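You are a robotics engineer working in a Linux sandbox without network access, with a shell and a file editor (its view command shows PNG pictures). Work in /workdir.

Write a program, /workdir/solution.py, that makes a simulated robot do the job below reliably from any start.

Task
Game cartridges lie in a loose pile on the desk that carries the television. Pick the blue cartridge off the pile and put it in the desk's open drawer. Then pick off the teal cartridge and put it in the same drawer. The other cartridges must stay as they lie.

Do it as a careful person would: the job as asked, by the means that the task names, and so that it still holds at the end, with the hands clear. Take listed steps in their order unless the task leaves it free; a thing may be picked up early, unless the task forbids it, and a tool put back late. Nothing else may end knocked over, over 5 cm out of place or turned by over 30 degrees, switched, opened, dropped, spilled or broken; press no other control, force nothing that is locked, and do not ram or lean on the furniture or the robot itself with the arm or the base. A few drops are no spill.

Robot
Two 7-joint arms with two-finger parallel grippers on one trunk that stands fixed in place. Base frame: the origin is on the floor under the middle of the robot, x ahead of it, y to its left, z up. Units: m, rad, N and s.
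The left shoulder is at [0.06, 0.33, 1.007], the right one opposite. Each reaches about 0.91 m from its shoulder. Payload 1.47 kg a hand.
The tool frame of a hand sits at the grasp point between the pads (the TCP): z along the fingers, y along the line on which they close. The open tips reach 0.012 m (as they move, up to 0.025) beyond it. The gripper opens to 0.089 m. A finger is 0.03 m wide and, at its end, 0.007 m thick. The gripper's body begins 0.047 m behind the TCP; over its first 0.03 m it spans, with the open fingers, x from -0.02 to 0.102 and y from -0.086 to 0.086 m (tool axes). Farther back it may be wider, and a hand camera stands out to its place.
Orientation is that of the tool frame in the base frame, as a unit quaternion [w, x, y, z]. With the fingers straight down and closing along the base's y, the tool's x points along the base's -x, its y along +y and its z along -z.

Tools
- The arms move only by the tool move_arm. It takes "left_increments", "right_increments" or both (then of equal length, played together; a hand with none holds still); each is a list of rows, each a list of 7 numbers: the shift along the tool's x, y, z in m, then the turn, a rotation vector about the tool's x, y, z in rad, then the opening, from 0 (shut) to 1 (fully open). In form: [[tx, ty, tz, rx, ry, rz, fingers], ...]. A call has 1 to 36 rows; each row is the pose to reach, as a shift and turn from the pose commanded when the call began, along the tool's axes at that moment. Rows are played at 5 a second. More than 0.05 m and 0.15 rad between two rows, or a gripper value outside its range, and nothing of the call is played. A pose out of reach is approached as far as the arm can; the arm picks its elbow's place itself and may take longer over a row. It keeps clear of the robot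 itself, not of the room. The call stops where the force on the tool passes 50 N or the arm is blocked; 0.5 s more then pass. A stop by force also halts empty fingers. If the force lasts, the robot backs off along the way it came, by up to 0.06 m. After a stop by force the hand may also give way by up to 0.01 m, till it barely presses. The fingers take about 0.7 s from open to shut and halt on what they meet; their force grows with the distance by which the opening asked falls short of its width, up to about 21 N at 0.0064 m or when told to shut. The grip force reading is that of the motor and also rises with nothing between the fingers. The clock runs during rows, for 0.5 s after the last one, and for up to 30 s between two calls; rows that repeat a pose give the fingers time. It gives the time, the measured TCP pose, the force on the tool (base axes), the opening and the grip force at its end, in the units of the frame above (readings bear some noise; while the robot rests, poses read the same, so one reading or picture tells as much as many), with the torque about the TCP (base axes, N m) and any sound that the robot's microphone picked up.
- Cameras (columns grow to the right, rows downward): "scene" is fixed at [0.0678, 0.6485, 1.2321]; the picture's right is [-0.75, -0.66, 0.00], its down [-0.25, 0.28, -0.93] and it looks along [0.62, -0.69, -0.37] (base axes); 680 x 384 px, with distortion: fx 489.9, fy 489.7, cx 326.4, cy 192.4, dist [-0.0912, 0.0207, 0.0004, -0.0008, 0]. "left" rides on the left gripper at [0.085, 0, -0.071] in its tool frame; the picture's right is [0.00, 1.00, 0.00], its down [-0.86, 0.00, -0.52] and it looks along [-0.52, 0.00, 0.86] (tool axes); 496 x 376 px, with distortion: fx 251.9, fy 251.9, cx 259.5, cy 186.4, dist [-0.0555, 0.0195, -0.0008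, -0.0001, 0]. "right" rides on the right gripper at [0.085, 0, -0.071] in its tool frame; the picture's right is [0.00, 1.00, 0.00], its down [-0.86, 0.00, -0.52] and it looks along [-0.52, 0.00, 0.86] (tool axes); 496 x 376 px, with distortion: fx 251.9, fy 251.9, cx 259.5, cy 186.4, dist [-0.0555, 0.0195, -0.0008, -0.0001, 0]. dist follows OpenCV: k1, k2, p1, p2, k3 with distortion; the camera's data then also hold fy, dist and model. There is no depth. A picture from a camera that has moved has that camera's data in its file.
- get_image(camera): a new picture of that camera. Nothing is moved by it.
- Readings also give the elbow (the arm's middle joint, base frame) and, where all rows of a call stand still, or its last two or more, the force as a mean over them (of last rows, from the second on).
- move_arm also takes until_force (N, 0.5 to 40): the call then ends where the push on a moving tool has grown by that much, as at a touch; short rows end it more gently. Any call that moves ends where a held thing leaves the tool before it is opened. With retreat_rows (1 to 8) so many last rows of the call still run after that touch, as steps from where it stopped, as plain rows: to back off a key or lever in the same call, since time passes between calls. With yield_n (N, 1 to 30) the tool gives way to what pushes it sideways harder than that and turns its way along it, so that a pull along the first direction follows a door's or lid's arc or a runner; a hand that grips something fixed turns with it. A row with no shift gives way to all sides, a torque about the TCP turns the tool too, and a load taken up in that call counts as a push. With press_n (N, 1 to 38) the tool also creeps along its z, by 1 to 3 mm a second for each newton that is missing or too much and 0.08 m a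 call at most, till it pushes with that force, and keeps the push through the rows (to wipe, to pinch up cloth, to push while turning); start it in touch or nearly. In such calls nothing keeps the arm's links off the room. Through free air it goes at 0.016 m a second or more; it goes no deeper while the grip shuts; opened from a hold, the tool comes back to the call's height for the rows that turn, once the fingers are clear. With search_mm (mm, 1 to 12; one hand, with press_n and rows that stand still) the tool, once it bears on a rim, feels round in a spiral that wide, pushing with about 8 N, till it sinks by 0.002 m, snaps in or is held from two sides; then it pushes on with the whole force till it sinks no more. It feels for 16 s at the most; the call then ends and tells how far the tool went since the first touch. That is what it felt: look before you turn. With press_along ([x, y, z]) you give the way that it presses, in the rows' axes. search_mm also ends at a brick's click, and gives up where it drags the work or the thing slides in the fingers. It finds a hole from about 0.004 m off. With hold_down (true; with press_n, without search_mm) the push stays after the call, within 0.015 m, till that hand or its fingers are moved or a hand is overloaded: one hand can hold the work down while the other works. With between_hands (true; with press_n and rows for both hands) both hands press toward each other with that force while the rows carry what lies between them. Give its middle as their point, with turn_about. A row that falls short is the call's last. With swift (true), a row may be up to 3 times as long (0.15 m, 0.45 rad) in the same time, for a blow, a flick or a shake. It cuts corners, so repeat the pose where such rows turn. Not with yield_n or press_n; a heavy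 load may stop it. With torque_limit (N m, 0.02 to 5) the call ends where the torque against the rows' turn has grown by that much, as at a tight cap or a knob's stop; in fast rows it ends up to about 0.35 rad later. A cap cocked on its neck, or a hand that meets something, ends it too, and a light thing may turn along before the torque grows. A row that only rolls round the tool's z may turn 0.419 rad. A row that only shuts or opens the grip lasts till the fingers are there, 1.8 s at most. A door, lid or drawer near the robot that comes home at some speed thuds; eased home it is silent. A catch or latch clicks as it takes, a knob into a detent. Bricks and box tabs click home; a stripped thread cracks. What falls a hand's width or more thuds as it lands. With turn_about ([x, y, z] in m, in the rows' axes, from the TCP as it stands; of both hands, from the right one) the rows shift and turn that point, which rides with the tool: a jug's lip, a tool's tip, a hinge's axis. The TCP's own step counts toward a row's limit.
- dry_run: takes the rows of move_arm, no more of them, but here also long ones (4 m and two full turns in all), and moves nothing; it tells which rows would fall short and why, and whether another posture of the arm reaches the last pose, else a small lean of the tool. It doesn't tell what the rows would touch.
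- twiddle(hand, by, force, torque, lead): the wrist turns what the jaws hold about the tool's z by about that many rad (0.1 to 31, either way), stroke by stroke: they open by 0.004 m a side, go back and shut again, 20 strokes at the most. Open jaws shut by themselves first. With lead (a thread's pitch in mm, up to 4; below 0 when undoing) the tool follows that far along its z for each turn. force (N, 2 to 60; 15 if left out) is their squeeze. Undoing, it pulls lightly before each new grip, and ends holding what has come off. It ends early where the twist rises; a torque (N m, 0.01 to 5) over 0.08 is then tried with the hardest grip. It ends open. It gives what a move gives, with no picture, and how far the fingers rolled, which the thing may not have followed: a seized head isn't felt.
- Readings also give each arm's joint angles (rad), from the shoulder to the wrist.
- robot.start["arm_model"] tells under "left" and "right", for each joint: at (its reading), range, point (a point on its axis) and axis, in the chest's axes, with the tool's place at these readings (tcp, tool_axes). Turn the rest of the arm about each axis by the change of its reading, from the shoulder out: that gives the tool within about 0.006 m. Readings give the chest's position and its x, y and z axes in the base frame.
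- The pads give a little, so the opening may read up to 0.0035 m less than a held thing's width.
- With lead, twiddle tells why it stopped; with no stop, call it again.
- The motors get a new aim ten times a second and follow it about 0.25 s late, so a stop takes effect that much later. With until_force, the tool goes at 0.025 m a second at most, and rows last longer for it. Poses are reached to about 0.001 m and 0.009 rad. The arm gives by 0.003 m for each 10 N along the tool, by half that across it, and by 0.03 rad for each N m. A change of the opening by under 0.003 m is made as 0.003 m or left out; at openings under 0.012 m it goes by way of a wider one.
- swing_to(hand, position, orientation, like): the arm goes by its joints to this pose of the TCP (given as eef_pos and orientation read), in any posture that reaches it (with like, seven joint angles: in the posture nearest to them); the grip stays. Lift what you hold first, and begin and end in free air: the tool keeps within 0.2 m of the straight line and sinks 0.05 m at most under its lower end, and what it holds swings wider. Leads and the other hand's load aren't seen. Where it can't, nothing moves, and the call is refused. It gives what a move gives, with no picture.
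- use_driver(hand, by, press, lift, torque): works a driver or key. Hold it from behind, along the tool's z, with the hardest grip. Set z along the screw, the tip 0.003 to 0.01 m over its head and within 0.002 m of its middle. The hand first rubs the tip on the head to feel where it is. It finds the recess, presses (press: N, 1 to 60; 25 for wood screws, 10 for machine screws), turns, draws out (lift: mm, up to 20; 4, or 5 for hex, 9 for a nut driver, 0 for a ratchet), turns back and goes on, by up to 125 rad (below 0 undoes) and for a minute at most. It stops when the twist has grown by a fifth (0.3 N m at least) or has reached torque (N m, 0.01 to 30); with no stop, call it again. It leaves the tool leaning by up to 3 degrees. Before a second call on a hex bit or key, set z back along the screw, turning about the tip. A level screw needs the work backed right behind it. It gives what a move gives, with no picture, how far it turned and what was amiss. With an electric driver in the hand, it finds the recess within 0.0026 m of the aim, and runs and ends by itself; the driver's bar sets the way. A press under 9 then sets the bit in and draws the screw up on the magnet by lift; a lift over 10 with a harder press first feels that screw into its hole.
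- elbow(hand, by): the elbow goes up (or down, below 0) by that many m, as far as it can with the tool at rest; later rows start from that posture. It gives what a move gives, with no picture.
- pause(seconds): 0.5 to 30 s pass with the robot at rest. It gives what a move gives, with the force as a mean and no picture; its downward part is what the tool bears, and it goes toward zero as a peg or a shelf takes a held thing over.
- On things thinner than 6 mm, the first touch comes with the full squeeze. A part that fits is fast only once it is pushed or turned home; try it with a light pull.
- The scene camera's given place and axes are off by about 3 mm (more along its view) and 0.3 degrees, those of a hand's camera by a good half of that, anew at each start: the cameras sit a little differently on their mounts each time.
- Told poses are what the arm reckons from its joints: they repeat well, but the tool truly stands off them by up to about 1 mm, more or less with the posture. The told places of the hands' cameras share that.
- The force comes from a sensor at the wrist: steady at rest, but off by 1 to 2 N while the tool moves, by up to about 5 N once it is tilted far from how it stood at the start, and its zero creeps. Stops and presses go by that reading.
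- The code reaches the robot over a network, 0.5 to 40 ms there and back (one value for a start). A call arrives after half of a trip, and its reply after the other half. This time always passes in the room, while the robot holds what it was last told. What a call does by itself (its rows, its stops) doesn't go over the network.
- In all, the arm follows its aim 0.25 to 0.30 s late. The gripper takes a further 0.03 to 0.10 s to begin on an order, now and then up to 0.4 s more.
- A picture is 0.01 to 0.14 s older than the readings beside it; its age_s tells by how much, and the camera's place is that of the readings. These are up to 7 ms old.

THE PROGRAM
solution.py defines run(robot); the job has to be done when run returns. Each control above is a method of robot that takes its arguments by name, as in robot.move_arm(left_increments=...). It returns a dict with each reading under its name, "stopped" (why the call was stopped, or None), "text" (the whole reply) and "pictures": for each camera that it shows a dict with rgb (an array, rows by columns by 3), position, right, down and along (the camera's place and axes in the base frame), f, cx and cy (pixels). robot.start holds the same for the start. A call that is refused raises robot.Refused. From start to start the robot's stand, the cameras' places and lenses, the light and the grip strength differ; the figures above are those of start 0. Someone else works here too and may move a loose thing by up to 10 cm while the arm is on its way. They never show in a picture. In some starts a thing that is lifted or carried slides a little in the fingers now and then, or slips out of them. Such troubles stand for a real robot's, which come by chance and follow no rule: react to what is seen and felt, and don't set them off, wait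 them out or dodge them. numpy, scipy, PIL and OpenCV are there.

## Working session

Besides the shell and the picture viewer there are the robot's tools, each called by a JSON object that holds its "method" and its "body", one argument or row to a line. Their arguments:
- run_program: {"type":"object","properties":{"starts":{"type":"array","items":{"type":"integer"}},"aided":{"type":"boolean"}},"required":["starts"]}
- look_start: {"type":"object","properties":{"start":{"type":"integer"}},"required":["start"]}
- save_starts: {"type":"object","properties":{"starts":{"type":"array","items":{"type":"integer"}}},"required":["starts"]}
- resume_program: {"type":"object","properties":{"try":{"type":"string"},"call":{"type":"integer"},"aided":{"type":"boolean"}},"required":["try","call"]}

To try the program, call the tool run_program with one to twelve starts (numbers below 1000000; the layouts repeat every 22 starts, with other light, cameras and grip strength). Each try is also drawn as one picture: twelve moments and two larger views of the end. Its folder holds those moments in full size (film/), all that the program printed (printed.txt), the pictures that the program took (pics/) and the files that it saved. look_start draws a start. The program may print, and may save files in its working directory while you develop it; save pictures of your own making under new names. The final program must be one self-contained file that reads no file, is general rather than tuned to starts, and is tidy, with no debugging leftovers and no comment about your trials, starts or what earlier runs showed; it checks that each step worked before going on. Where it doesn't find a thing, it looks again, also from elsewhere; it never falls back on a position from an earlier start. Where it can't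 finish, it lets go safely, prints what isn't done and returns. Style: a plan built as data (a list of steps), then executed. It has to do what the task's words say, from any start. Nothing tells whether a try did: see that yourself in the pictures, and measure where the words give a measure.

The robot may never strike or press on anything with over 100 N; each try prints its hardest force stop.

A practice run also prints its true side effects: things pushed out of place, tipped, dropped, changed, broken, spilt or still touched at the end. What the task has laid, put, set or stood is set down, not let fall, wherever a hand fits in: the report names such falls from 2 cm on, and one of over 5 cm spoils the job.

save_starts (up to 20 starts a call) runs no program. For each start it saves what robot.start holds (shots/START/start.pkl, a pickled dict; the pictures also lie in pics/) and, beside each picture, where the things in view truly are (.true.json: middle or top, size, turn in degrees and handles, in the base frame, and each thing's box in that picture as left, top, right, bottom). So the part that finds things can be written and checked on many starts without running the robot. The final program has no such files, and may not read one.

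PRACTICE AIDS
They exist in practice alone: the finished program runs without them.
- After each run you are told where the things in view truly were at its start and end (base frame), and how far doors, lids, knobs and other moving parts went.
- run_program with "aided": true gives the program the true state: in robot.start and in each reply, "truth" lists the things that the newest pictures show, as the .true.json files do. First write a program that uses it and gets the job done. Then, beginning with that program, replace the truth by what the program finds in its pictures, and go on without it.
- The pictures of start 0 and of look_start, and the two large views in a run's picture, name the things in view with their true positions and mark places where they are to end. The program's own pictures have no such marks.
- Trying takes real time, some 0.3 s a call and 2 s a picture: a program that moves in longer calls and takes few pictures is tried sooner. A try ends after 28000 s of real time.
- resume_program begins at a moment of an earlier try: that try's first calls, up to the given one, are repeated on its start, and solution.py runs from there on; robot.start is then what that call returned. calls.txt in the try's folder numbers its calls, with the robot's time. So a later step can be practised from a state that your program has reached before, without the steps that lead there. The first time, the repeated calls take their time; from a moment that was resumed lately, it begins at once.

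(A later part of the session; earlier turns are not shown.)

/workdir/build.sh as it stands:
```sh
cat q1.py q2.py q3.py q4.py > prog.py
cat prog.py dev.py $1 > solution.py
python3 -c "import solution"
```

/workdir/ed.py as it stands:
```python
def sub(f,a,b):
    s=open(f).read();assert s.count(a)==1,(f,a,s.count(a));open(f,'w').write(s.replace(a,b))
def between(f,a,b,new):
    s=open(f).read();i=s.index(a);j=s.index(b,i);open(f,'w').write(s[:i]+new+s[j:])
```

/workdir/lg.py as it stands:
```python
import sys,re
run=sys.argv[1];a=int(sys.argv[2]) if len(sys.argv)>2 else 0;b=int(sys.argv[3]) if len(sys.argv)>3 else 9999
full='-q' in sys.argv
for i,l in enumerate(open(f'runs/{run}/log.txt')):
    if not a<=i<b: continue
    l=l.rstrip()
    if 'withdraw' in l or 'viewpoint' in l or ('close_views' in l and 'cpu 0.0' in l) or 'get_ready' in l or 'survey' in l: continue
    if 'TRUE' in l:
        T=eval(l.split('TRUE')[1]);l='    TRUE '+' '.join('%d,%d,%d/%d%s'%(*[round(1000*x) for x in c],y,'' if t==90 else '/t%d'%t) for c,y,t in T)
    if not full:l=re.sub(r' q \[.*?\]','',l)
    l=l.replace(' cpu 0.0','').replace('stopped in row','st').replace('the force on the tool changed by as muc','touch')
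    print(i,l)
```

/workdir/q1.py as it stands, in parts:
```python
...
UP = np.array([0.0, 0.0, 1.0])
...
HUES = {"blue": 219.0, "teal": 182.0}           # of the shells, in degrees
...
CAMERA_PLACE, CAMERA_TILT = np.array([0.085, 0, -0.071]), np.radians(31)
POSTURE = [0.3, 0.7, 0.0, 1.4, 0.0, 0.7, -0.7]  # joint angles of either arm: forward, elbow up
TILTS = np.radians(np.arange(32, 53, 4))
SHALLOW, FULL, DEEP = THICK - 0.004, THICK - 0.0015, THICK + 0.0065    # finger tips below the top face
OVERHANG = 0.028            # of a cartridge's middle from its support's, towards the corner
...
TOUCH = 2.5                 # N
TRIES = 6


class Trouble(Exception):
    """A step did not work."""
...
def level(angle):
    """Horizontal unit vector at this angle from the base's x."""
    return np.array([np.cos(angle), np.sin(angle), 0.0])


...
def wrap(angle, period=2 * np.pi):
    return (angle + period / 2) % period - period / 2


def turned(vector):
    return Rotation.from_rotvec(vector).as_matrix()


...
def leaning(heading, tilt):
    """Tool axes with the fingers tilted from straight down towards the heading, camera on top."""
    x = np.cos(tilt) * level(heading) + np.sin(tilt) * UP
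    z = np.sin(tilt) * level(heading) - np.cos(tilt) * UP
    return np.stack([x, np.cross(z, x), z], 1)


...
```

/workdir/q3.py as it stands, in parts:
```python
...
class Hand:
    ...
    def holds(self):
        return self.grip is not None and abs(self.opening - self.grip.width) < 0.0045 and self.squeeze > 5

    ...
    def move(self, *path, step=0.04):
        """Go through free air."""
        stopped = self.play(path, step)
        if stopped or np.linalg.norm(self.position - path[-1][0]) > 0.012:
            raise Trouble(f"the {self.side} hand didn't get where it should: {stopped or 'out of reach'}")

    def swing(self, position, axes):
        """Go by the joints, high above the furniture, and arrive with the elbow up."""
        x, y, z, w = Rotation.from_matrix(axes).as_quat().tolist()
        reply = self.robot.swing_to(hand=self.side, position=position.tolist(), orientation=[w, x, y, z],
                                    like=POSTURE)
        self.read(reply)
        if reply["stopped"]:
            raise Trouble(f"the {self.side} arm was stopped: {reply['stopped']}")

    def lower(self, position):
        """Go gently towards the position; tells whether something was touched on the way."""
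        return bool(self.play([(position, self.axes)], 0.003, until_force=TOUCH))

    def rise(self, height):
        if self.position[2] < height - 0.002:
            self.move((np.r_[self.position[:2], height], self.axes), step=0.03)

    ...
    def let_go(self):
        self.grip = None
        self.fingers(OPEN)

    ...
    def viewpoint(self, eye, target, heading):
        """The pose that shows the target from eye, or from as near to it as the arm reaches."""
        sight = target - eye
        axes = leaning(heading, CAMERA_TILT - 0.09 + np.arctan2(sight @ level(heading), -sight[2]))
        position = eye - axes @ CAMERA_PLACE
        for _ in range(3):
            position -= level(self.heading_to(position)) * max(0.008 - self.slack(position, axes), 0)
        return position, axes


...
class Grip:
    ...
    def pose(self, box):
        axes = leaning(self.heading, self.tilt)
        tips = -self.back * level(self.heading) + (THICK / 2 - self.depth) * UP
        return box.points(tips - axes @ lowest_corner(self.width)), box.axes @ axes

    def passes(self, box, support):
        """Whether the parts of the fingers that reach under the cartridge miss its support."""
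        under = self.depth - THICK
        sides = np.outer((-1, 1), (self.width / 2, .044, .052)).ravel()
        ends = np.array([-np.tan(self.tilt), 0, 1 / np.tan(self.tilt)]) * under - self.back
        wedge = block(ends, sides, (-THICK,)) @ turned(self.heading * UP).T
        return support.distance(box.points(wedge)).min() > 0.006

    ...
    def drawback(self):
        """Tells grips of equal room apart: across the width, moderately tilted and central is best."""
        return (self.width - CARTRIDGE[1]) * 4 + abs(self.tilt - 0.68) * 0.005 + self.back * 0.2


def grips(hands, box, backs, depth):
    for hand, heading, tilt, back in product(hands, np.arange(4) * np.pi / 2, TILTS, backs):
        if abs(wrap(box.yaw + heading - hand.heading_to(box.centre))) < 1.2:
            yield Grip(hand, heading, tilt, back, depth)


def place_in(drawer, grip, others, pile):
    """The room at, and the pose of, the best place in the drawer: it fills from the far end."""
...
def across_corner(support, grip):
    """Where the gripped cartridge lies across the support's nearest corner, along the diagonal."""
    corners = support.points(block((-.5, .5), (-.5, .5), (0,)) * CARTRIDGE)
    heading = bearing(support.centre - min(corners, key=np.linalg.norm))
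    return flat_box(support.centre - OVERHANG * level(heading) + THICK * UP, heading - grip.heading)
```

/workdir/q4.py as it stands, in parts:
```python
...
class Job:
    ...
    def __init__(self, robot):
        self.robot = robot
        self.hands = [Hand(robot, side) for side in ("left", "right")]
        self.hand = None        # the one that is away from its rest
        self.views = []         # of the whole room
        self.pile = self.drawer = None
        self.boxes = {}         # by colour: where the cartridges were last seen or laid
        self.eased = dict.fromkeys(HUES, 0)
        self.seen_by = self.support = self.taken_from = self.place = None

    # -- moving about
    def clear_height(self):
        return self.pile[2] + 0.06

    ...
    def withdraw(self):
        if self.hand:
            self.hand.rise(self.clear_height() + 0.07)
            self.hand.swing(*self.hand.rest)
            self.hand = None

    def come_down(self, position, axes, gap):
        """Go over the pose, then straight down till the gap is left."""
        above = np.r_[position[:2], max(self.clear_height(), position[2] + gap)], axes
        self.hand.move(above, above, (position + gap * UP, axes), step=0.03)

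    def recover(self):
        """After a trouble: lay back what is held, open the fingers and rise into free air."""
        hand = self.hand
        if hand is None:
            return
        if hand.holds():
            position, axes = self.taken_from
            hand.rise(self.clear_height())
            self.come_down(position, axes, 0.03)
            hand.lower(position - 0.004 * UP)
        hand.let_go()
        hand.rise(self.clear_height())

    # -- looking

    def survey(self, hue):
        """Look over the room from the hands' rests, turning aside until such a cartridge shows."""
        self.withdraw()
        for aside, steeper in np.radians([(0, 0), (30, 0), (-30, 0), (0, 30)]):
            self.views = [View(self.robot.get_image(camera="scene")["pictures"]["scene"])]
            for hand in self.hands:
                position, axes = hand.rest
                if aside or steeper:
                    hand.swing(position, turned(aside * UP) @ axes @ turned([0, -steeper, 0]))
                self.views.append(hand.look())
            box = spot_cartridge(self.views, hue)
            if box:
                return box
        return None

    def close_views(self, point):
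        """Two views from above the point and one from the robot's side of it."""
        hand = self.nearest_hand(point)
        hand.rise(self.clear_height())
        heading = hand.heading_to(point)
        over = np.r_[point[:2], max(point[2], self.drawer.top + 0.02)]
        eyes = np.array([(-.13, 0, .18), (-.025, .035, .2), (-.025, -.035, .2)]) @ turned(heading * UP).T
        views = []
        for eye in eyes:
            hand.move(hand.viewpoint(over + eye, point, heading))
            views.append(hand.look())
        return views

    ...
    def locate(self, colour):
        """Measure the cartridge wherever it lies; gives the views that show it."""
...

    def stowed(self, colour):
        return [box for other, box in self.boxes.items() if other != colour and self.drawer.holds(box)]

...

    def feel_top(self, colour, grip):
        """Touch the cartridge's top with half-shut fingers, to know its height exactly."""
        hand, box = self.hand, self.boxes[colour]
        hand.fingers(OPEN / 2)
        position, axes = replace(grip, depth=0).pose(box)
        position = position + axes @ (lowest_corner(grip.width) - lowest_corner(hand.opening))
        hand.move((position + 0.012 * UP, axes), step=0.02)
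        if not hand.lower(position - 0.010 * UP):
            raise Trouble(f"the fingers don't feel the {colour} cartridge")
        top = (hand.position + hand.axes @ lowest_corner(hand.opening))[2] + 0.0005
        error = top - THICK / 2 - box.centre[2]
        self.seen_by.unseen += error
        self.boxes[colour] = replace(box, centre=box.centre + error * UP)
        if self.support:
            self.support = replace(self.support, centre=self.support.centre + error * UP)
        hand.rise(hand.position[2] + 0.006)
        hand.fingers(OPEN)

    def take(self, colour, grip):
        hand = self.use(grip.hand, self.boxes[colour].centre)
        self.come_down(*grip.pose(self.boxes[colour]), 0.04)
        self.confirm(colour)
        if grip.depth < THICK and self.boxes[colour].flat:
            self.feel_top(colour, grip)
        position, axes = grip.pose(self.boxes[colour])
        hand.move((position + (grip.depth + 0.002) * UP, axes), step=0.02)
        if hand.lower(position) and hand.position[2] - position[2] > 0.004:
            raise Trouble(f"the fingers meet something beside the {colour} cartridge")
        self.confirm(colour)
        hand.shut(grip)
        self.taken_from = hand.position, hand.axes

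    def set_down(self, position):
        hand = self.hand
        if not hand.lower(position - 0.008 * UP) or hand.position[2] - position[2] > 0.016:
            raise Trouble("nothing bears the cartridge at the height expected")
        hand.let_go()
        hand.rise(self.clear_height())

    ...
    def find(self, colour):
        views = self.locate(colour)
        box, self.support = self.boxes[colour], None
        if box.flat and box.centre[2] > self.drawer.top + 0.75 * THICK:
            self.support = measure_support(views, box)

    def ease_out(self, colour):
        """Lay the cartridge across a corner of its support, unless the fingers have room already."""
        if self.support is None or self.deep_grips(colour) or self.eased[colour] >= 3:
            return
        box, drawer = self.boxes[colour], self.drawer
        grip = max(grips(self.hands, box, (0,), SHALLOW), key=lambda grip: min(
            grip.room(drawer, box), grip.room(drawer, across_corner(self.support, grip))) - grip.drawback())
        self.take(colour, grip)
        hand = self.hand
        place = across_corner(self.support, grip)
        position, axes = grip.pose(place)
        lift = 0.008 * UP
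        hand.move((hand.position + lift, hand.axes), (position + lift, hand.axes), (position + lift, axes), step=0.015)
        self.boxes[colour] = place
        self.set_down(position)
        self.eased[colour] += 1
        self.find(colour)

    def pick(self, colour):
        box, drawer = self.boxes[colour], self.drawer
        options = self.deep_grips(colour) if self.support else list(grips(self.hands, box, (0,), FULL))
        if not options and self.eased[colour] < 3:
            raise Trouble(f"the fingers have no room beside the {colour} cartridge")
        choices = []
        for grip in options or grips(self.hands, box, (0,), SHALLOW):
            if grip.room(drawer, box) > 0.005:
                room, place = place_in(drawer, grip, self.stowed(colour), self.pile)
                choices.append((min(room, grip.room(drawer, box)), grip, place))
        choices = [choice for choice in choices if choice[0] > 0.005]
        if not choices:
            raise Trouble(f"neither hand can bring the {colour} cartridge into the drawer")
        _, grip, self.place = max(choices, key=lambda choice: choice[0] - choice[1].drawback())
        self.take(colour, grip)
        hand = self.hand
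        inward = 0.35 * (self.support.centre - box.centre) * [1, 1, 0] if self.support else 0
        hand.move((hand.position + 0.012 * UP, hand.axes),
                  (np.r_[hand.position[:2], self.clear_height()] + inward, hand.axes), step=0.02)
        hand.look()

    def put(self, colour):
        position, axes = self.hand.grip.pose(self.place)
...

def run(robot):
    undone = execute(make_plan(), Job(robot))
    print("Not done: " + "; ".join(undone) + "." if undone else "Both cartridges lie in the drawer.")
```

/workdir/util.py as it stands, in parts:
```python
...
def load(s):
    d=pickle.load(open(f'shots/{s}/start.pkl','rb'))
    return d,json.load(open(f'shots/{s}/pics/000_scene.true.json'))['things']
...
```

```bash
cd /workdir && python3 lg.py 010_start5 0 400 -q | cut -c1-210 | head -120
```

```text
2     TRUE 772,-55,830/-45 768,-59,818/-45 829,-12,818/-45 769,-72,806/-45
5     TRUE 772,-55,830/-45 768,-59,818/-45 829,-12,818/-45
7 STEP find_pile ()
12   > spot_cartridge [0.7714, -0.0577, 0.8321] yaw48.0 sl0.0 sc0.80
13 STEP find_drawer ()
15   l find_drawer/nearest_hand/use/swing t11.6 [0.6512, 0.1881, 0.9748] op 0.0887 0.1 F [0.0, 0.4, 0.2] q [0.1, 0.1, 0.1, 2.1, -0.0, 0.3, 0.0] cpu 0.8
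16     TRUE 772,-55,830/-45 768,-59,818/-45 829,-12,818/-45 821,-6,806/-45 886,45,806/-45 769,-72,806/-45
17   l find_drawer/swing t13.6 [0.685, 0.2933, 1.0343] op 0.0887 0.0 F [0.4, 0.1, -0.5] q [-0.2, 0.2, 0.2, 1.8, 0.6, 0.7, -1.1]
18     TRUE 772,-55,830/-45 768,-59,818/-45 829,-12,818/-45 886,45,806/-45 821,-6,806/-45 769,-72,806/-45
19   pic 3 left find_drawer
20   l find_drawer/swing t15.0 [0.5927, 0.1872, 1.0342] op 0.0887 0.0 F [0.1, 0.2, 0.0] q [0.2, -0.1, 0.0, 2.2, 0.6, 0.5, -1.0]
21     TRUE 772,-55,830/-45 768,-59,818/-45 829,-12,818/-45 821,-6,806/-45 769,-72,806/-45 886,45,806/-45
22   pic 4 left find_drawer
23   l find_drawer/swing t16.6 [0.7007, 0.1879, 1.0449] op 0.0887 0.0 F [0.1, 0.3, -0.2] q [0.0, 0.4, 0.2, 1.4, 0.1, 1.0, -0.6]
24     TRUE 772,-55,830/-45 768,-59,818/-45 829,-12,818/-45 821,-6,806/-45 886,45,806/-45 769,-72,806/-45
25   pic 5 left find_drawer
26   > measure_drawer (array([0.716, 0.171, 0.   ]), array([0.187, 0.106]), np.float64(-41.9), array([0.753, 0.768, 0.801]))
27 STEP feel_floor ()
28   l feel_floor/come_down t21.7 [0.7945, 0.2607, 0.779] op 0.0887 0.0 F [0.2, 0.4, 0.5] q [0.6, 1.0, -0.5, 1.3, -0.4, 0.6, 1.4] cpu 0.4
29     TRUE 772,-55,830/-45 768,-59,818/-45 829,-12,818/-45 886,45,806/-45 821,-6,806/-45 769,-72,806/-45
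30   l feel_floor/lower t28.1 [0.794, 0.2599, 0.6971] op 0.0887 0.0 F [-0.1, 0.2, 0.6] q [0.5, 1.2, -0.5, 1.2, -0.4, 0.5, 1.5] st 29 (left hand): touch
31   l feel_floor/rise t30.2 [0.7937, 0.2601, 0.8923] op 0.0887 0.2 F [0.2, 0.1, 0.5] q [0.6, 0.9, -0.5, 1.3, -0.3, 0.7, 1.3]
32 STEP find ('blue',)
36     TRUE 772,-55,830/-45 768,-59,818/-45 829,-12,818/-45
38     TRUE 772,-55,830/-45 768,-59,818/-45 829,-12,818/-45 769,-72,806/-45 821,-6,806/-45 886,45,806/-45
45   > measure_cartridge [0.7739, -0.0551, 0.8307] yaw45.3 sl0.0 sc0.86
46   > hue_beneath 180.0
47   > measure_support [0.7679, -0.0616, 0.8187] yaw45.3 sl0.0 sc0.30
48 STEP ease_out ('blue',)
49   r ease_out/take/come_down t48.7 [0.7745, -0.0563, 0.8933] op 0.0887 0.0 F [-0.1, -0.2, 0.1] q [0.4, 0.8, -0.1, 1.4, 0.8, 0.5, -1.1] cpu 1.6
50   pic 9 right ease_out/take/confirm
51   > follow_cartridge [0.7739, -0.0551, 0.8307] yaw45.2 sl0.0 sc0.88
52   r ease_out/take/feel_top/fingers t50.7 [0.7745, -0.0564, 0.8924] op 0.0448 0.1 F [-0.1, -0.1, 0.0] q [0.4, 0.8, -0.1, 1.4, 0.8, 0.5, -1.1]
53   r ease_out/take/feel_top t51.5 [0.7716, -0.0577, 0.8769] op 0.0448 0.0 F [-0.3, -0.2, 0.3] q [0.4, 0.8, -0.1, 1.4, 0.8, 0.4, -1.1]
54   r ease_out/take/feel_top/lower t53.4 [0.7706, -0.0575, 0.8637] op 0.0448 0.4 F [-0.1, -0.5, 0.4] q [0.4, 0.8, -0.1, 1.4, 0.9, 0.4, -1.1] st 7 (right hand): touch
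55     TRUE 773,-55,830/-45 768,-59,818/-45 829,-12,818/-45 769,-72,806/-45 821,-6,806/-45 886,45,806/-45
56   r ease_out/take/feel_top/rise t54.2 [0.7707, -0.058, 0.8689] op 0.0448 0.1 F [0.1, -0.1, -0.1] q [0.4, 0.8, -0.1, 1.4, 0.9, 0.4, -1.1]
57   r ease_out/take/feel_top/fingers t56.2 [0.7702, -0.0576, 0.8696] op 0.0884 0.0 F [-0.2, -0.3, -0.1] q [0.4, 0.8, -0.1, 1.4, 0.9, 0.4, -1.1]
58   r ease_out/take t57.0 [0.7743, -0.0552, 0.8624] op 0.0884 0.1 F [0.0, -0.3, 0.5] q [0.4, 0.8, -0.1, 1.4, 0.9, 0.4, -1.1]
59   r ease_out/take/lower t58.3 [0.7736, -0.0563, 0.8525] op 0.0884 0.0 F [-0.3, -0.5, 0.0] q [0.4, 0.8, -0.0, 1.4, 0.9, 0.4, -1.2]
60   pic 10 right ease_out/take/confirm
61   > follow_cartridge [0.7738, -0.0551, 0.8307] yaw45.3 sl0.0 sc0.81
62   r ease_out/take/shut/fingers t60.4 [0.7737, -0.0563, 0.8528] op 0.07 27.9 F [0.1, -0.4, 0.6] q [0.4, 0.8, -0.0, 1.4, 0.9, 0.4, -1.2]
63     TRUE 775,-56,830/-45 768,-59,818/-45 829,-12,818/-45 769,-72,806/-45 821,-6,806/-45 886,45,806/-45
64   > take ('right', array([ 0., 40.]), 0, np.float64(0.008), '[0.7738, -0.0551, 0.8307] yaw45.3 sl0.0 sc0.81', None)
65   r ease_out t63.3 [0.7401, -0.0619, 0.8598] op 0.07 28.4 F [0.0, -0.3, -0.7] q [1.0, 0.9, -0.7, 1.6, 0.8, 0.2, -0.0]
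66     TRUE 741,-62,837/-88 768,-59,818/-45 829,-12,818/-45 769,-72,806/-45 821,-6,806/-45 886,45,806/-45
67   r ease_out/set_down/lower t64.9 [0.7395, -0.0624, 0.8526] op 0.07 27.8 F [-0.2, 0.0, 0.7] q [1.0, 0.9, -0.7, 1.6, 0.8, 0.2, -0.0] st 5 (right hand): touch
68     TRUE 740,-63,830/-88 768,-59,818/-45 829,-12,818/-45 769,-72,806/-45 821,-6,806/-45 886,45,806/-45
69   r ease_out/set_down/let_go/fingers t66.7 [0.7395, -0.0623, 0.8526] op 0.0887 0.0 F [-0.4, -0.4, -0.3] q [1.0, 0.9, -0.7, 1.6, 0.8, 0.2, -0.0]
70   r ease_out/set_down/rise t67.7 [0.7395, -0.0631, 0.8918] op 0.0887 0.2 F [-0.4, 0.0, 0.1] q [1.1, 0.8, -0.8, 1.6, 0.7, 0.3, -0.0]
71 STEP find ('blue',)
78   > measure_cartridge [0.7419, -0.0635, 0.8307] yaw2.4 sl0.0 sc0.81
79   > measure_support [0.7702, -0.0589, 0.8187] yaw43.8 sl0.0 sc0.51
80 STEP pick ('blue',)
84     TRUE 740,-63,830/-88 768,-59,818/-45 829,-12,818/-45
85   l pick/take/use/swing t81.2 [0.6821, -0.0278, 0.9753] op 0.0887 0.0 F [0.0, 0.1, -0.1] q [0.8, 0.5, -0.3, 1.6, 0.3, 0.4, -0.2]
86     TRUE 740,-63,830/-88 768,-59,818/-45 829,-12,818/-45 769,-72,806/-45 821,-6,806/-45 886,45,806/-45
87   l pick/take/come_down t84.1 [0.7333, -0.0649, 0.8821] op 0.0887 0.0 F [0.4, 0.3, 0.0] q [1.1, 1.0, -0.7, 1.3, 0.2, 0.5, 0.7]
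88   pic 14 left pick/take/confirm
89   > follow_cartridge [0.7418, -0.064, 0.8307] yaw2.7 sl0.0 sc0.75
90   l pick/take t85.0 [0.7335, -0.0642, 0.8624] op 0.0887 0.1 F [0.1, 0.3, 0.1] q [1.1, 1.0, -0.7, 1.3, 0.2, 0.4, 0.7] cpu 0.1
91   l pick/take/lower t87.0 [0.7332, -0.064, 0.8409] op 0.0887 0.2 F [0.0, 0.2, 0.1] q [1.1, 1.1, -0.7, 1.3, 0.2, 0.4, 0.7]
92   pic 15 left pick/take/confirm
93   > follow_cartridge [0.7415, -0.0646, 0.8307] yaw2.4 sl0.0 sc0.54
94   l pick/take/shut/fingers t89.1 [0.7333, -0.0642, 0.8414] op 0.07 27.5 F [0.0, 0.3, 0.2] q [1.1, 1.1, -0.7, 1.3, 0.2, 0.4, 0.7]
95     TRUE 741,-64,830/-88 768,-60,818/-45 829,-12,818/-45 769,-72,806/-45 821,-6,806/-45 886,45,806/-45
96   > take ('left', array([ 0., 40.]), 0.008, np.float64(0.0185), '[0.7415, -0.0646, 0.8307] yaw2.4 sl0.0 sc0.54', '[0.8003, 0.2662, 0.6907] yaw46.4 sl0.0 sc0.00')
97   l pick t90.4 [0.7433, -0.0627, 0.892] op 0.07 28.4 F [0.1, 0.1, -0.6] q [1.0, 1.0, -0.7, 1.2, 0.2, 0.5, 0.7]
98     TRUE 751,-62,881/-88 768,-60,818/-45 829,-12,818/-45 769,-72,806/-45 821,-6,806/-45 886,45,806/-45
99   pic 16 left pick
100     TRUE 751,-63,881/-88 768,-60,818/-45 829,-12,818/-45 769,-72,806/-45 821,-6,806/-45 886,45,806/-45
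101 STEP put ('blue',)
102   l put/come_down t94.8 [0.7931, 0.2611, 0.7228] op 0.07 27.8 F [-0.1, 0.0, -0.4] q [0.8, 1.3, -0.9, 1.3, 0.3, 0.5, 1.1]
103     TRUE 798,266,706/-44/t91 768,-60,818/-45 829,-12,818/-45 886,45,806/-45 821,-6,806/-45 769,-72,806/-45
104   l put/set_down/lower t97.3 [0.7939, 0.2593, 0.7022] op 0.07 28.5 F [0.4, 0.3, 0.8] q [0.7, 1.4, -0.8, 1.2, 0.3, 0.5, 1.2] st 10 (left hand): touch
105     TRUE 799,265,686/-44/t91 768,-60,818/-45 829,-12,818/-45 886,45,806/-45 821,-6,806/-45 769,-72,806/-45
106   l put/set_down/let_go/fingers t99.3 [0.7939, 0.2593, 0.7022] op 0.0887 0.0 F [0.2, 0.4, 0.4] q [0.7, 1.4, -0.8, 1.2, 0.3, 0.5, 1.2]
107     TRUE 799,264,684/-44 768,-60,818/-45 829,-12,818/-45 886,45,806/-45 821,-6,806/-45 769,-72,806/-45
108   l put/set_down/rise t101.2 [0.7934, 0.2598, 0.8919] op 0.0887 0.0 F [0.3, 0.5, 0.2] q [0.8, 1.0, -0.9, 1.3, 0.2, 0.7, 1.0]
109 STEP check ('blue',)
116   > measure_cartridge [0.8008, 0.2632, 0.683] yaw46.6 sl0.0 sc0.80
117 STEP find ('teal',)
121     TRUE 799,264,684/-44 768,-60,818/-45 829,-12,818/-45
123     TRUE 799,264,684/-44 768,-60,818/-45 829,-12,818/-45 769,-72,806/-45 821,-6,806/-45 886,45,806/-45
130   > measure_cartridge [0.7695, -0.0602, 0.8186] yaw45.4 sl0.0 sc0.90
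131   > hue_beneath 260.0
132   > measure_support [0.7702, -0.0759, 0.8066] yaw43.8 sl0.0 sc0.39
133 STEP ease_out ('teal',)
134   r ease_out/take/come_down t124.3 [0.7701, -0.0618, 0.8804] op 0.0887 0.1 F [-0.3, -0.3, 0.0] q [0.4, 0.8, -0.1, 1.4, 0.9, 0.4, -1.1] cpu 1.8
135   pic 23 right ease_out/take/confirm
136   > follow_cartridge [0.7692, -0.0599, 0.8186] yaw45.5 sl0.0 sc0.89
137   r ease_out/take/feel_top/fingers t126.3 [0.77, -0.0619, 0.8802] op 0.0448 0.1 F [0.1, -0.4, 0.0] q [0.4, 0.8, -0.1, 1.4, 0.9, 0.4, -1.1]
138   r ease_out/take/feel_top t127.3 [0.7664, -0.0618, 0.8645] op 0.0448 0.0 F [-0.2, -0.5, -0.1] q [0.4, 0.8, -0.1, 1.4, 0.9, 0.4, -1.2]
139   r ease_out/take/feel_top/lower t129.1 [0.767, -0.0628, 0.8518] op 0.0448 0.0 F [0.1, -0.6, 0.3] q [0.4, 0.8, -0.0, 1.4, 0.9, 0.4, -1.2] st 6 (right hand): touch
140   r ease_out/take/feel_top/rise t129.8 [0.7667, -0.0623, 0.8576] op 0.0448 0.1 F [0.0, -0.4, 0.2] q [0.4, 0.8, -0.0, 1.4, 0.9, 0.4, -1.2]
141   r ease_out/take/feel_top/fingers t131.8 [0.7668, -0.0624, 0.8576] op 0.0887 0.1 F [-0.1, -0.5, -0.1] q [0.4, 0.8, -0.0, 1.4, 0.9, 0.4, -1.2]
142   r ease_out/take t132.6 [0.7694, -0.0599, 0.8508] op 0.0887 0.0 F [-0.3, -0.2, -0.1] q [0.4, 0.8, -0.0, 1.4, 0.9, 0.4, -1.2]
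143   r ease_out/take/lower t134.0 [0.7693, -0.0602, 0.8405] op 0.0887 0.0 F [-0.1, 0.0, -0.1] q [0.4, 0.8, -0.0, 1.4, 0.9, 0.4, -1.2]
144   pic 24 right ease_out/take/confirm
145   > follow_cartridge [0.7691, -0.0602, 0.8188] yaw45.5 sl0.0 sc0.94
146   r ease_out/take/shut/fingers t136.0 [0.7692, -0.0601, 0.8408] op 0.07 27.5 F [-0.3, -0.3, 0.4] q [0.4, 0.8, -0.0, 1.4, 0.9, 0.4, -1.2] cpu 0.1
147     TRUE 799,264,684/-44 770,-61,818/-45 829,-12,818/-45 769,-72,806/-45 821,-6,806/-45 886,45,806/-45
148   > take ('right', array([ 0., 40.]), 0, np.float64(0.008), '[0.7691, -0.0602, 0.8188] yaw45.5 sl0.0 sc0.94', '[0.8003, 0.2662, 0.6907] yaw46.4 sl0.0 sc0.00')
149   r ease_out t137.9 [0.742, -0.0776, 0.8499] op 0.0576 0.3 F [0.2, -0.9, 2.2] q [0.5, 0.7, -0.1, 1.6, 0.9, 0.2, -1.0] st 7 (right hand): the held thing left the tool; the comma
150     TRUE 799,264,684/-44 743,-78,818/-52 829,-12,818/-45 769,-72,806/-45 821,-6,806/-45 886,45,806/-45
151 TROUBLE ease_out the cartridge is no longer between the fingers
152 STEP recover ()
153   r recover/let_go/fingers t139.9 [0.742, -0.0776, 0.8499] op 0.0887 0.1 F [0.1, -0.6, -0.1] q [0.5, 0.7, -0.1, 1.6, 0.9, 0.2, -1.0]
154   r recover/rise t140.9 [0.742, -0.0773, 0.8922] op 0.0887 0.0 F [0.2, -0.5, -0.2] q [0.6, 0.6, -0.2, 1.7, 0.9, 0.2, -0.9]
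155 STEP find ('teal',)
162   > measure_cartridge [0.7443, -0.0787, 0.8184] yaw37.9 sl0.0 sc0.90
163   > measure_support [0.7729, -0.0739, 0.8064] yaw46.1 sl0.0 sc0.57
164 STEP ease_out ('teal',)
165   r ease_out/take/come_down t148.3 [0.7399, -0.0882, 0.8981] op 0.0887 0.1 F [0.3, -0.5, -0.1] q [-0.0, 1.4, 1.6, 0.6, 1.6, -1.1, -3.1] cpu 1.3
166 TROUBLE take the right hand didn't get where it should: out of reach
167 TROUBLE ease_out the right hand didn't get where it should: out of reach
168 STEP recover ()
169   r recover/let_go/fingers t149.9 [0.7399, -0.0882, 0.898] op 0.0887 0.0 F [-0.2, -0.3, -0.2] q [-0.0, 1.4, 1.6, 0.6, 1.6, -1.1, -3.1]
170 STEP find ('teal',)
```

```bash
cd /workdir && grep -n "close_views" runs/010_start5/log.txt | grep -v pic | cut -c1-200 | sed -n 1,24p; echo; grep -n "close_views" runs/010_start6/log.txt | grep -v pic | cut -c1-200; python3 - <<'E'
import pickle
s=pickle.load(open('shots/0/start.pkl','rb'))
print(s['arm_model']['right'])
E
```

```text
38:  r find/locate/close_views/nearest_hand/use/swing t38.5 [0.7067, -0.0829, 0.9759] op 0.0887 0.0 F [-0.1, -0.5, -0.1] q [0.7, 0.4, -0.4, 1.7, 0.3, 0.4, -0.2] cpu 0.0 
40:  r find/locate/close_views t40.8 [0.6714, -0.0954, 0.9025] op 0.0887 0.1 F [0.0, 0.3, -0.2] q [-0.1, 0.6, 0.6, 2.2, 0.3, -0.7, -0.5] cpu 0.0 
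42:  r find/locate/close_views t42.6 [0.7048, -0.045, 0.927] op 0.0887 0.1 F [0.1, -0.4, 0.2] q [0.9, 0.6, -0.6, 1.7, 0.6, 0.4, -0.3] cpu 0.0 
44:  r find/locate/close_views t44.5 [0.7298, -0.1104, 0.9253] op 0.0887 0.0 F [-0.1, 0.0, 0.1] q [0.7, 0.6, -0.5, 1.7, 0.6, 0.4, -0.5] cpu 0.0 
73:  r find/locate/close_views t69.4 [0.6395, -0.1014, 0.903] op 0.0887 0.1 F [-0.1, -0.2, -0.2] q [0.1, 0.5, 0.3, 2.3, 0.2, -0.7, -0.2] cpu 0.0 
75:  r find/locate/close_views t71.1 [0.6734, -0.0512, 0.9251] op 0.0887 0.1 F [0.8, -0.3, -0.4] q [0.9, 0.5, -0.5, 1.8, 0.4, 0.3, -0.2] cpu 0.0 
77:  r find/locate/close_views t72.2 [0.6998, -0.1165, 0.9244] op 0.0887 0.0 F [-0.1, -1.0, -0.2] q [0.7, 0.4, -0.4, 1.8, 0.5, 0.3, -0.4] cpu 0.0 
111:  l check/locate/close_views t103.6 [0.668, 0.2761, 0.8908] op 0.0887 0.0 F [0.2, 0.3, -0.4] q [0.4, 0.4, -0.3, 2.3, -0.3, -0.4, 0.3] cpu 0.0 
113:  l check/locate/close_views t105.6 [0.7404, 0.3068, 0.9148] op 0.0887 0.1 F [0.1, 0.3, 0.0] q [-0.4, 0.5, 0.5, 1.8, -0.4, 0.4, 0.2] cpu 0.0 
115:  l check/locate/close_views t107.5 [0.7356, 0.2381, 0.9185] op 0.0887 0.0 F [0.2, 0.3, -0.3] q [-0.2, 0.5, 0.4, 1.8, -0.5, 0.4, 0.4] cpu 0.0 
123:  r find/locate/close_views/nearest_hand/use/swing t115.5 [0.7067, -0.0835, 0.9757] op 0.0887 0.0 F [0.1, -0.2, -0.1] q [0.7, 0.4, -0.4, 1.8, 0.3, 0.4, -0.2] cpu 0.0 
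125:  r find/locate/close_views t117.9 [0.671, -0.0952, 0.9031] op 0.0887 0.1 F [-0.3, -0.2, -0.1] q [-0.1, 0.6, 0.5, 2.2, 0.3, -0.7, -0.5] cpu 0.0 
127:  r find/locate/close_views t119.5 [0.7046, -0.0455, 0.9262] op 0.0887 0.1 F [0.3, -0.7, 0.0] q [0.9, 0.6, -0.6, 1.7, 0.6, 0.4, -0.3] cpu 0.0 
129:  r find/locate/close_views t120.5 [0.7302, -0.1101, 0.9263] op 0.0887 0.1 F [-0.3, -0.5, -0.1] q [0.7, 0.6, -0.5, 1.7, 0.6, 0.4, -0.5] cpu 0.0 
157:  r find/locate/close_views t142.5 [0.6679, -0.0998, 0.8928] op 0.0887 0.1 F [0.1, -0.4, -0.2] q [-0.4, 0.9, 1.1, 2.1, 0.5, -0.8, -1.0] cpu 0.0 
159:  r find/locate/close_views t144.7 [0.7029, -0.048, 0.9149] op 0.0887 0.1 F [-0.1, -0.4, 0.2] q [0.3, 1.2, 1.1, 0.5, 2.0, -1.1, -2.8] cpu 0.0 
161:  r find/locate/close_views t145.7 [0.7267, -0.1125, 0.9152] op 0.0887 0.1 F [-0.2, -0.2, -0.1] q [0.1, 1.2, 1.1, 0.5, 2.0, -1.1, -2.9] cpu 0.0 
172:  r find/locate/close_views t151.6 [0.6424, -0.1162, 0.8928] op 0.0887 0.0 F [-0.2, -0.3, -0.3] q [-0.6, 1.4, 1.5, 2.2, 0.6, -1.2, -1.6] cpu 0.0 
174:  r find/locate/close_views t154.0 [0.678, -0.0665, 0.9154] op 0.0887 0.1 F [0.3, -0.6, -0.6] q [-0.1, 1.2, 1.5, 1.1, 1.5, -1.2, -2.4] cpu 0.0 
176:  r find/locate/close_views t155.9 [0.7013, -0.1307, 0.9145] op 0.0887 0.1 F [0.0, -0.2, -0.4] q [-0.2, 1.2, 1.5, 1.1, 1.6, -1.2, -2.5] cpu 0.0 
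187:  r find/locate/close_views t162.7 [0.6422, -0.1164, 0.8922] op 0.0887 0.0 F [0.3, -0.2, -0.7] q [-0.6, 1.5, 1.6, 2.2, 0.6, -1.2, -1.7] cpu 0.0 
189:  r find/locate/close_views t164.6 [0.6788, -0.0654, 0.9156] op 0.0887 0.0 F [0.3, -0.3, -0.5] q [-0.1, 1.3, 1.6, 1.1, 1.4, -1.3, -2.4] cpu 0.0 
191:  r find/locate/close_views t165.8 [0.7022, -0.1324, 0.9154] op 0.0887 0.0 F [0.0, -0.4, -0.3] q [-0.2, 1.3, 1.6, 1.1, 1.5, -1.2, -2.5] cpu 0.0 
202:  r find/locate/close_views t171.9 [0.6424, -0.1158, 0.8926] op 0.0887 0.1 F [0.1, -0.3, -0.2] q [-0.6, 1.5, 1.6, 2.2, 0.6, -1.2, -1.7] cpu 0.0 

37:  r find/locate/close_views/nearest_hand/use/swing t41.5 [0.7747, -0.08, 0.9723] op 0.0887 0.1 F [0.5, -0.9, -0.4] q [0.6, 0.7, -0.4, 1.4, 0.4, 0.5, -0.2] cpu 0.0 
39:  r find/locate/close_views t43.9 [0.7376, -0.0901, 0.9006] op 0.0887 0.0 F [1.3, -0.5, -0.4] q [0.0, 0.7, 0.5, 1.9, 0.4, -0.6, -0.6] cpu 0.0 
41:  r find/locate/close_views t45.5 [0.7744, -0.043, 0.9235] op 0.0887 0.1 F [0.7, -1.0, -0.8] q [0.8, 0.8, -0.6, 1.3, 0.6, 0.6, -0.3] cpu 0.0 
43:  r find/locate/close_views t46.7 [0.7968, -0.1077, 0.9244] op 0.0887 0.1 F [0.6, -1.1, -0.6] q [0.6, 0.8, -0.5, 1.3, 0.6, 0.6, -0.4] cpu 0.0 
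71:  r find/locate/close_views t72.5 [0.708, -0.1, 0.9035] op 0.0887 0.1 F [1.3, -0.6, -0.3] q [0.0, 0.6, 0.4, 2.1, 0.3, -0.6, -0.4] cpu 0.0 
73:  r find/locate/close_views t75.0 [0.7411, -0.0504, 0.9236] op 0.0887 0.1 F [0.5, -0.9, -0.5] q [0.8, 0.7, -0.5, 1.5, 0.5, 0.5, -0.3] cpu 0.0 
75:  r find/locate/close_views t76.0 [0.7647, -0.1159, 0.9255] op 0.0887 0.1 F [0.5, -0.6, -0.5] q [0.6, 0.7, -0.4, 1.5, 0.6, 0.5, -0.4] cpu 0.0 
108:  l check/locate/close_views t105.3 [0.7415, 0.2648, 0.8907] op 0.0887 0.0 F [0.5, -0.2, -0.1] q [0.1, 0.5, 0.1, 2.0, 0.2, -0.3, -0.2] cpu 0.0 
110:  l check/locate/close_views t106.5 [0.8142, 0.2927, 0.9175] op 0.0887 0.1 F [0.0, -0.4, -0.1] q [0.1, 0.7, -0.1, 1.4, 0.2, 0.5, -0.2] cpu 0.0 
112:  l check/locate/close_views t108.3 [0.8077, 0.2249, 0.9168] op 0.0887 0.0 F [-0.2, 0.0, 0.1] q [0.3, 0.7, -0.2, 1.4, 0.1, 0.5, -0.0] cpu 0.0 
120:  r find/locate/close_views/nearest_hand/use/swing t116.0 [0.7747, -0.0796, 0.9718] op 0.0887 0.1 F [0.3, -1.0, -0.8] q [0.6, 0.7, -0.4, 1.4, 0.4, 0.5, -0.2] cpu 0.0 
122:  r find/locate/close_views t117.7 [0.7378, -0.0923, 0.9008] op 0.0887 0.0 F [1.4, 0.0, -0.6] q [-0.0, 0.7, 0.5, 1.9, 0.4, -0.6, -0.6] cpu 0.0 
124:  r find/locate/close_views t119.4 [0.7741, -0.042, 0.9238] op 0.0887 0.1 F [0.3, -0.8, -0.5] q [0.8, 0.8, -0.6, 1.3, 0.6, 0.6, -0.3] cpu 0.0 
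126:  r find/locate/close_views t120.4 [0.7962, -0.1075, 0.9239] op 0.0887 0.1 F [0.2, -0.5, -0.7] q [0.6, 0.8, -0.5, 1.3, 0.6, 0.6, -0.4] cpu 0.0 
155:  r find/locate/close_views t145.7 [0.7067, -0.1101, 0.893] op 0.0887 0.0 F [1.4, -0.6, -0.7] q [-0.0, 0.7, 0.5, 2.1, 0.3, -0.6, -0.5] cpu 0.0 
157:  r find/locate/close_views t148.1 [0.7418, -0.061, 0.9161] op 0.0887 0.2 F [0.5, -0.9, -0.7] q [0.8, 0.7, -0.5, 1.5, 0.6, 0.4, -0.3] cpu 0.0 
159:  r find/locate/close_views t150.0 [0.7651, -0.1266, 0.9142] op 0.0887 0.1 F [0.3, -0.8, -0.7] q [0.6, 0.7, -0.4, 1.5, 0.6, 0.5, -0.4] cpu 0.0 
190:  l check/locate/close_views/nearest_hand/use/swing t178.3 [0.6973, 0.1425, 0.972] op 0.0887 0.1 F [0.0, 0.0, 0.1] q [0.7, 0.3, -0.4, 1.9, 0.3, 0.4, -0.2] cpu 0.0 
192:  l check/locate/close_views t179.5 [0.6363, 0.1605, 0.8908] op 0.0887 0.2 F [-0.2, 0.2, 0.2] q [0.0, 0.3, 0.4, 2.3, 0.4, -0.4, -0.4] cpu 0.0 
194:  l check/locate/close_views t180.7 [0.7124, 0.1743, 0.9174] op 0.0887 0.1 F [0.0, 0.3, -0.1] q [0.5, 0.4, -0.3, 1.8, 0.4, 0.4, -0.3] cpu 0.0 
197:  l check/locate/close_views t181.9 [0.6935, 0.1067, 0.9171] op 0.0887 0.0 F [-0.4, 0.0, 0.2] q [0.7, 0.5, -0.4, 1.8, 0.3, 0.4, -0.1] cpu 0.0 
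{'at': [1.02608, -0.40666, -0.3625, 2.10277, -0.14329, 1.42262, -2.42845], 'range': [[-3.05433, 3.05433], [-2.02458, 2.05949], [-3.05433, 3.05433], [-0.05236, 3.15905], [-3.05433, 3.05433], [-1.65806, 3.10669], [-3.05433, 3.05433]], 'point': [[0.06, -0.33, 0.0], [0.06, -0.33, 0.0], [0.0, -0.4291, 0.2691], [0.0392, -0.4002, 0.2885], [0.3114, -0.1798, 0.314], [0.3114, -0.1798, 0.314], [0.3691, -0.1302, 0.217]], 'axis': [[0.0, 0.0, 1.0], [-0.8553, 0.5181, 0.0], [-0.2049, -0.3383, 0.9185], [-0.631, 0.763, 0.1403], [0.7488, 0.6462, -0.1472], [-0.6535, 0.7569, -0.0011], [0.0011, -0.0005, -1.0]], 'slides': [False, False, False, False, False, False, False], 'tcp': [0.3692, -0.1303, 0.0672], 'tool_axes': [[-1.0, 0.0009, -0.0011], [0.0009, 1.0, -0.0005], [0.0011, -0.0005, -1.0]]}
```

View /workdir/start0/pics/000_scene.png

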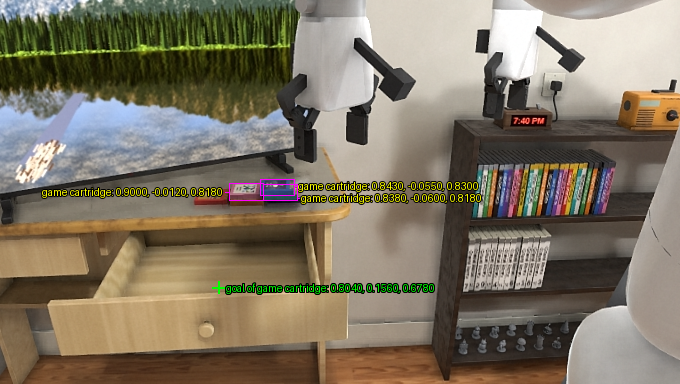

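```bash
cd /workdir && python3 - <<'E'
import json,glob
for f in sorted(glob.glob('shots/0/pics/*.true.json')):
    d=json.load(open(f))
    print(f)
    for t in (d if isinstance(d,list) else d.get('things',d)):
        print('  ',{k:v for k,v in t.items() if k!='box'})
E
```

```text
shots/0/pics/000_left.true.json
   {'name': 'game cartridge', 'centre': [0.843, -0.055, 0.83], 'size': [0.07, 0.012, 0.075], 'yaw': -45.0, 'tilt': 90, 'foot_top_z': [0.824, 0.836]}
   {'name': 'near maple desk drawer compartment', 'top': [0.804, 0.156, 0.678], 'size': [0.36, 0.26], 'yaw': -132.0}
   {'name': 'game cartridge', 'centre': [0.838, -0.06, 0.818], 'size': [0.07, 0.012, 0.075], 'yaw': -45.0, 'tilt': 90, 'foot_top_z': [0.812, 0.824]}
   {'name': 'game cartridge', 'centre': [0.9, -0.012, 0.818], 'size': [0.07, 0.012, 0.075], 'yaw': -45.0, 'tilt': 90, 'foot_top_z': [0.812, 0.824]}
shots/0/pics/000_right.true.json
   {'name': 'game cartridge', 'centre': [0.843, -0.055, 0.83], 'size': [0.07, 0.012, 0.075], 'yaw': -45.0, 'tilt': 90, 'foot_top_z': [0.824, 0.836]}
   {'name': 'near maple desk drawer compartment', 'top': [0.804, 0.156, 0.678], 'size': [0.36, 0.26], 'yaw': -132.0}
   {'name': 'game cartridge', 'centre': [0.838, -0.06, 0.818], 'size': [0.07, 0.012, 0.075], 'yaw': -45.0, 'tilt': 90, 'foot_top_z': [0.812, 0.824]}
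   {'name': 'game cartridge', 'centre': [0.9, -0.012, 0.818], 'size': [0.07, 0.012, 0.075], 'yaw': -45.0, 'tilt': 90, 'foot_top_z': [0.812, 0.824]}
shots/0/pics/000_scene.true.json
   {'name': 'game cartridge', 'centre': [0.843, -0.055, 0.83], 'size': [0.07, 0.012, 0.075], 'yaw': -45.0, 'tilt': 90, 'foot_top_z': [0.824, 0.836]}
   {'name': 'near maple desk drawer compartment', 'top': [0.804, 0.156, 0.678], 'size': [0.36, 0.26], 'yaw': -132.0}
   {'name': 'game cartridge', 'centre': [0.838, -0.06, 0.818], 'size': [0.07, 0.012, 0.075], 'yaw': -45.0, 'tilt': 90, 'foot_top_z': [0.812, 0.824]}
   {'name': 'game cartridge', 'centre': [0.9, -0.012, 0.818], 'size': [0.07, 0.012, 0.075], 'yaw': -45.0, 'tilt': 90, 'foot_top_z': [0.812, 0.824]}
```

```bash
cd /workdir
python3 - <<'E'
from ed import *
sub('q3.py','''        axes = leaning(heading, CAMERA_TILT - 0.09 + np.arctan2(sight @ level(heading), -sight[2]))
''','''        tilt = CAMERA_TILT - 0.09 + np.arctan2(sight @ level(heading), -sight[2])
        axes = leaning(heading, min(tilt, VIEW_TILT))
''')
sub('q1.py','''TILTS = np.radians(np.arange(32, 53, 4))
''','''TILTS = np.radians(np.arange(32, 53, 4))        # of the fingers from straight down, to grip
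VIEW_TILT = np.radians(42)                      # at most, to look: more would stretch the wrist straight
''')
sub('q3.py','''        x, y, z, w = Rotation.from_matrix(axes).as_quat().tolist()
''','''        if np.allclose(position, self.position, atol=0.005) and np.allclose(axes, self.axes, atol=0.02):
            return
        x, y, z, w = Rotation.from_matrix(axes).as_quat().tolist()
''')
sub('q4.py','''        self.seen_by = self.support = self.taken_from = self.place = None
''','''        self.blocked = []       # headings at which the fingers have met something
        self.seen_by = self.support = self.taken_from = self.place = None
''')
between('q4.py','    def recover(self):','    # -- looking','''    def recover(self):
        """After a trouble: lay back what is held, open the fingers and go to rest."""
        hand = self.hand
        if hand is None:
            return
        if hand.holds():
            position, axes = self.taken_from
            with suppress(Trouble):
                hand.rise(self.clear_height())
                self.come_down(position, axes, 0.03)
            if hand.grip:
                hand.lower(hand.position - 0.25 * UP)
        hand.let_go()
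        self.withdraw()

''')
sub('q4.py','''                if aside or steeper:
                    hand.swing(position, turned(aside * UP) @ axes @ turned([0, -steeper, 0]))
''','''                hand.swing(position, turned(aside * UP) @ axes @ turned([0, -steeper, 0]))
''')
sub('q4.py','[(-.13, 0, .18), ','[(-.12, 0, .19), ')
between('q4.py','    def stowed(self, colour):','    def feel_top','''    def in_drawer(self, colour):
        return self.drawer.holds(self.boxes[colour])

    def merit(self, grip, box, room):
        """Of a grip with this much room; one along a line where the fingers were blocked comes last."""
        blocked = sum(abs(wrap(box.yaw + grip.heading - heading, np.pi)) < 0.4 for heading in self.blocked)
        return room - grip.drawback() - 0.05 * blocked

    def deep_grips(self, box):
        """The grips whose fingers pass the whole edge, clear of a support that has been seen well."""
        if self.support.score < 0.38:
            return []
        return [grip for grip in grips(self.hands, box, (.008, .014, .02), DEEP)
                if grip.passes(box, self.support) and grip.room(self.drawer, box) > 0.008]

''')
sub('q4.py','''        if hand.lower(position) and hand.position[2] - position[2] > 0.004:
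''','''        if hand.lower(position):
            self.blocked.append(self.boxes[colour].yaw + grip.heading)
''')
between('q4.py','    def ease_out(self, colour):','def run(robot)','''    def ease_out(self, colour):
        """Lay the cartridge across a corner of its support, unless the fingers have room already."""
        box, drawer = self.boxes[colour], self.drawer
        if self.support is None or self.deep_grips(box) or self.eased[colour] >= EASINGS:
            return
        grip = max(grips(self.hands, box, (0,), SHALLOW), key=lambda grip: self.merit(
            grip, box, min(grip.room(drawer, box), grip.room(drawer, across_corner(self.support, grip)))))
        self.take(colour, grip)
        hand = self.hand
        place = across_corner(self.support, grip)
        position, axes = grip.pose(place)
        lift = 0.008 * UP
        hand.move((hand.position + lift, hand.axes), (position + lift, hand.axes), (position + lift, axes),
                  step=0.015)
        self.boxes[colour] = place
        self.set_down(position)
        self.eased[colour] += 1
        self.find(colour)

    def pick(self, colour):
        """Take the cartridge with the best grip that also fits into the drawer, and lift it."""
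        box, drawer = self.boxes[colour], self.drawer
        options = self.deep_grips(box) if self.support else list(grips(self.hands, box, (0,), FULL))
        if not options and self.eased[colour] < EASINGS:
            raise Trouble(f"the fingers have no room beside the {colour} cartridge")
        stowed = [self.boxes[other] for other in self.boxes if self.in_drawer(other)]
        choices = []
        for grip in options or grips(self.hands, box, (0,), SHALLOW):
            room, place = place_in(drawer, grip, stowed, self.pile)
            room = min(room, grip.room(drawer, box))
            if room > 0.005:
                choices.append((self.merit(grip, box, room), grip, place))
        if not choices:
            raise Trouble(f"neither hand can bring the {colour} cartridge into the drawer")
        _, grip, self.place = max(choices, key=lambda choice: choice[0])
        self.take(colour, grip)
        hand = self.hand
        inward = 0.35 * (self.support.centre - box.centre) * [1, 1, 0] if self.support else 0
        hand.move((hand.position + 0.012 * UP, hand.axes),
                  (np.r_[hand.position[:2], self.clear_height()] + inward, hand.axes), step=0.02)

    def put(self, colour):
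        position, axes = self.hand.grip.pose(self.place)
        self.come_down(position, axes, 0.02)
        self.boxes[colour] = self.place
        self.set_down(position)

    def check(self, colour):
        self.locate(colour)
        if not self.in_drawer(colour):
            raise Trouble(f"the {colour} cartridge doesn't lie in the drawer")


@dataclass
class Step:
    text: str
    action: str                 # a method of Job
    arguments: tuple = ()
    again_from: str = ""        # the step to go back to if this one fails; by default itself
    unless: str = ""            # a method of Job that tells when the step is needless


def make_plan():
    plan = [Step("bring the hands into position", "get_ready"),
            Step("find the pile", "find_pile"),
            Step("find the open drawer", "find_drawer"),
            Step("feel the drawer's floor", "feel_floor", (), "find the open drawer")]
    for colour in HUES:
        it = f"the {colour} cartridge"
        plan += [Step(f"find {it}", "find", (colour,)),
                 Step(f"ease {it} out", "ease_out", (colour,), f"find {it}", "in_drawer"),
                 Step(f"pick {it} off the pile", "pick", (colour,), f"find {it}", "in_drawer"),
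                 Step(f"put {it} in the drawer", "put", (colour,), f"find {it}", "in_drawer"),
                 Step(f"see that {it} lies in the drawer", "check", (colour,), f"find {it}")]
    return plan + [Step("see that the blue cartridge is still there", "check", ("blue",), "find the blue cartridge"),
                   Step("take the hands clear", "withdraw")]


def execute(plan, job):
    """Run the steps, going back after a trouble; gives those that are left undone."""
    failures = (Trouble, job.robot.Refused)
    texts = [step.text for step in plan]
    tries = Counter()
    index = 0
    while index < len(plan) and tries[index] < TRIES:
        step = plan[index]
        try:
            if not (step.unless and getattr(job, step.unless)(*step.arguments)):
                getattr(job, step.action)(*step.arguments)
            index += 1
        except failures as trouble:
            print(f"Could not {step.text}: {trouble}.")
            with suppress(*failures):
                job.recover()
            index = texts.index(step.again_from or step.text)
            tries[index] += 1
    return texts[index:]


''')
sub('q1.py','TRIES = 6\n','EASINGS, TRIES = 3, 6       # at most, for one cartridge\n')
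E
sh build.sh && echo built
```

```text
built
```

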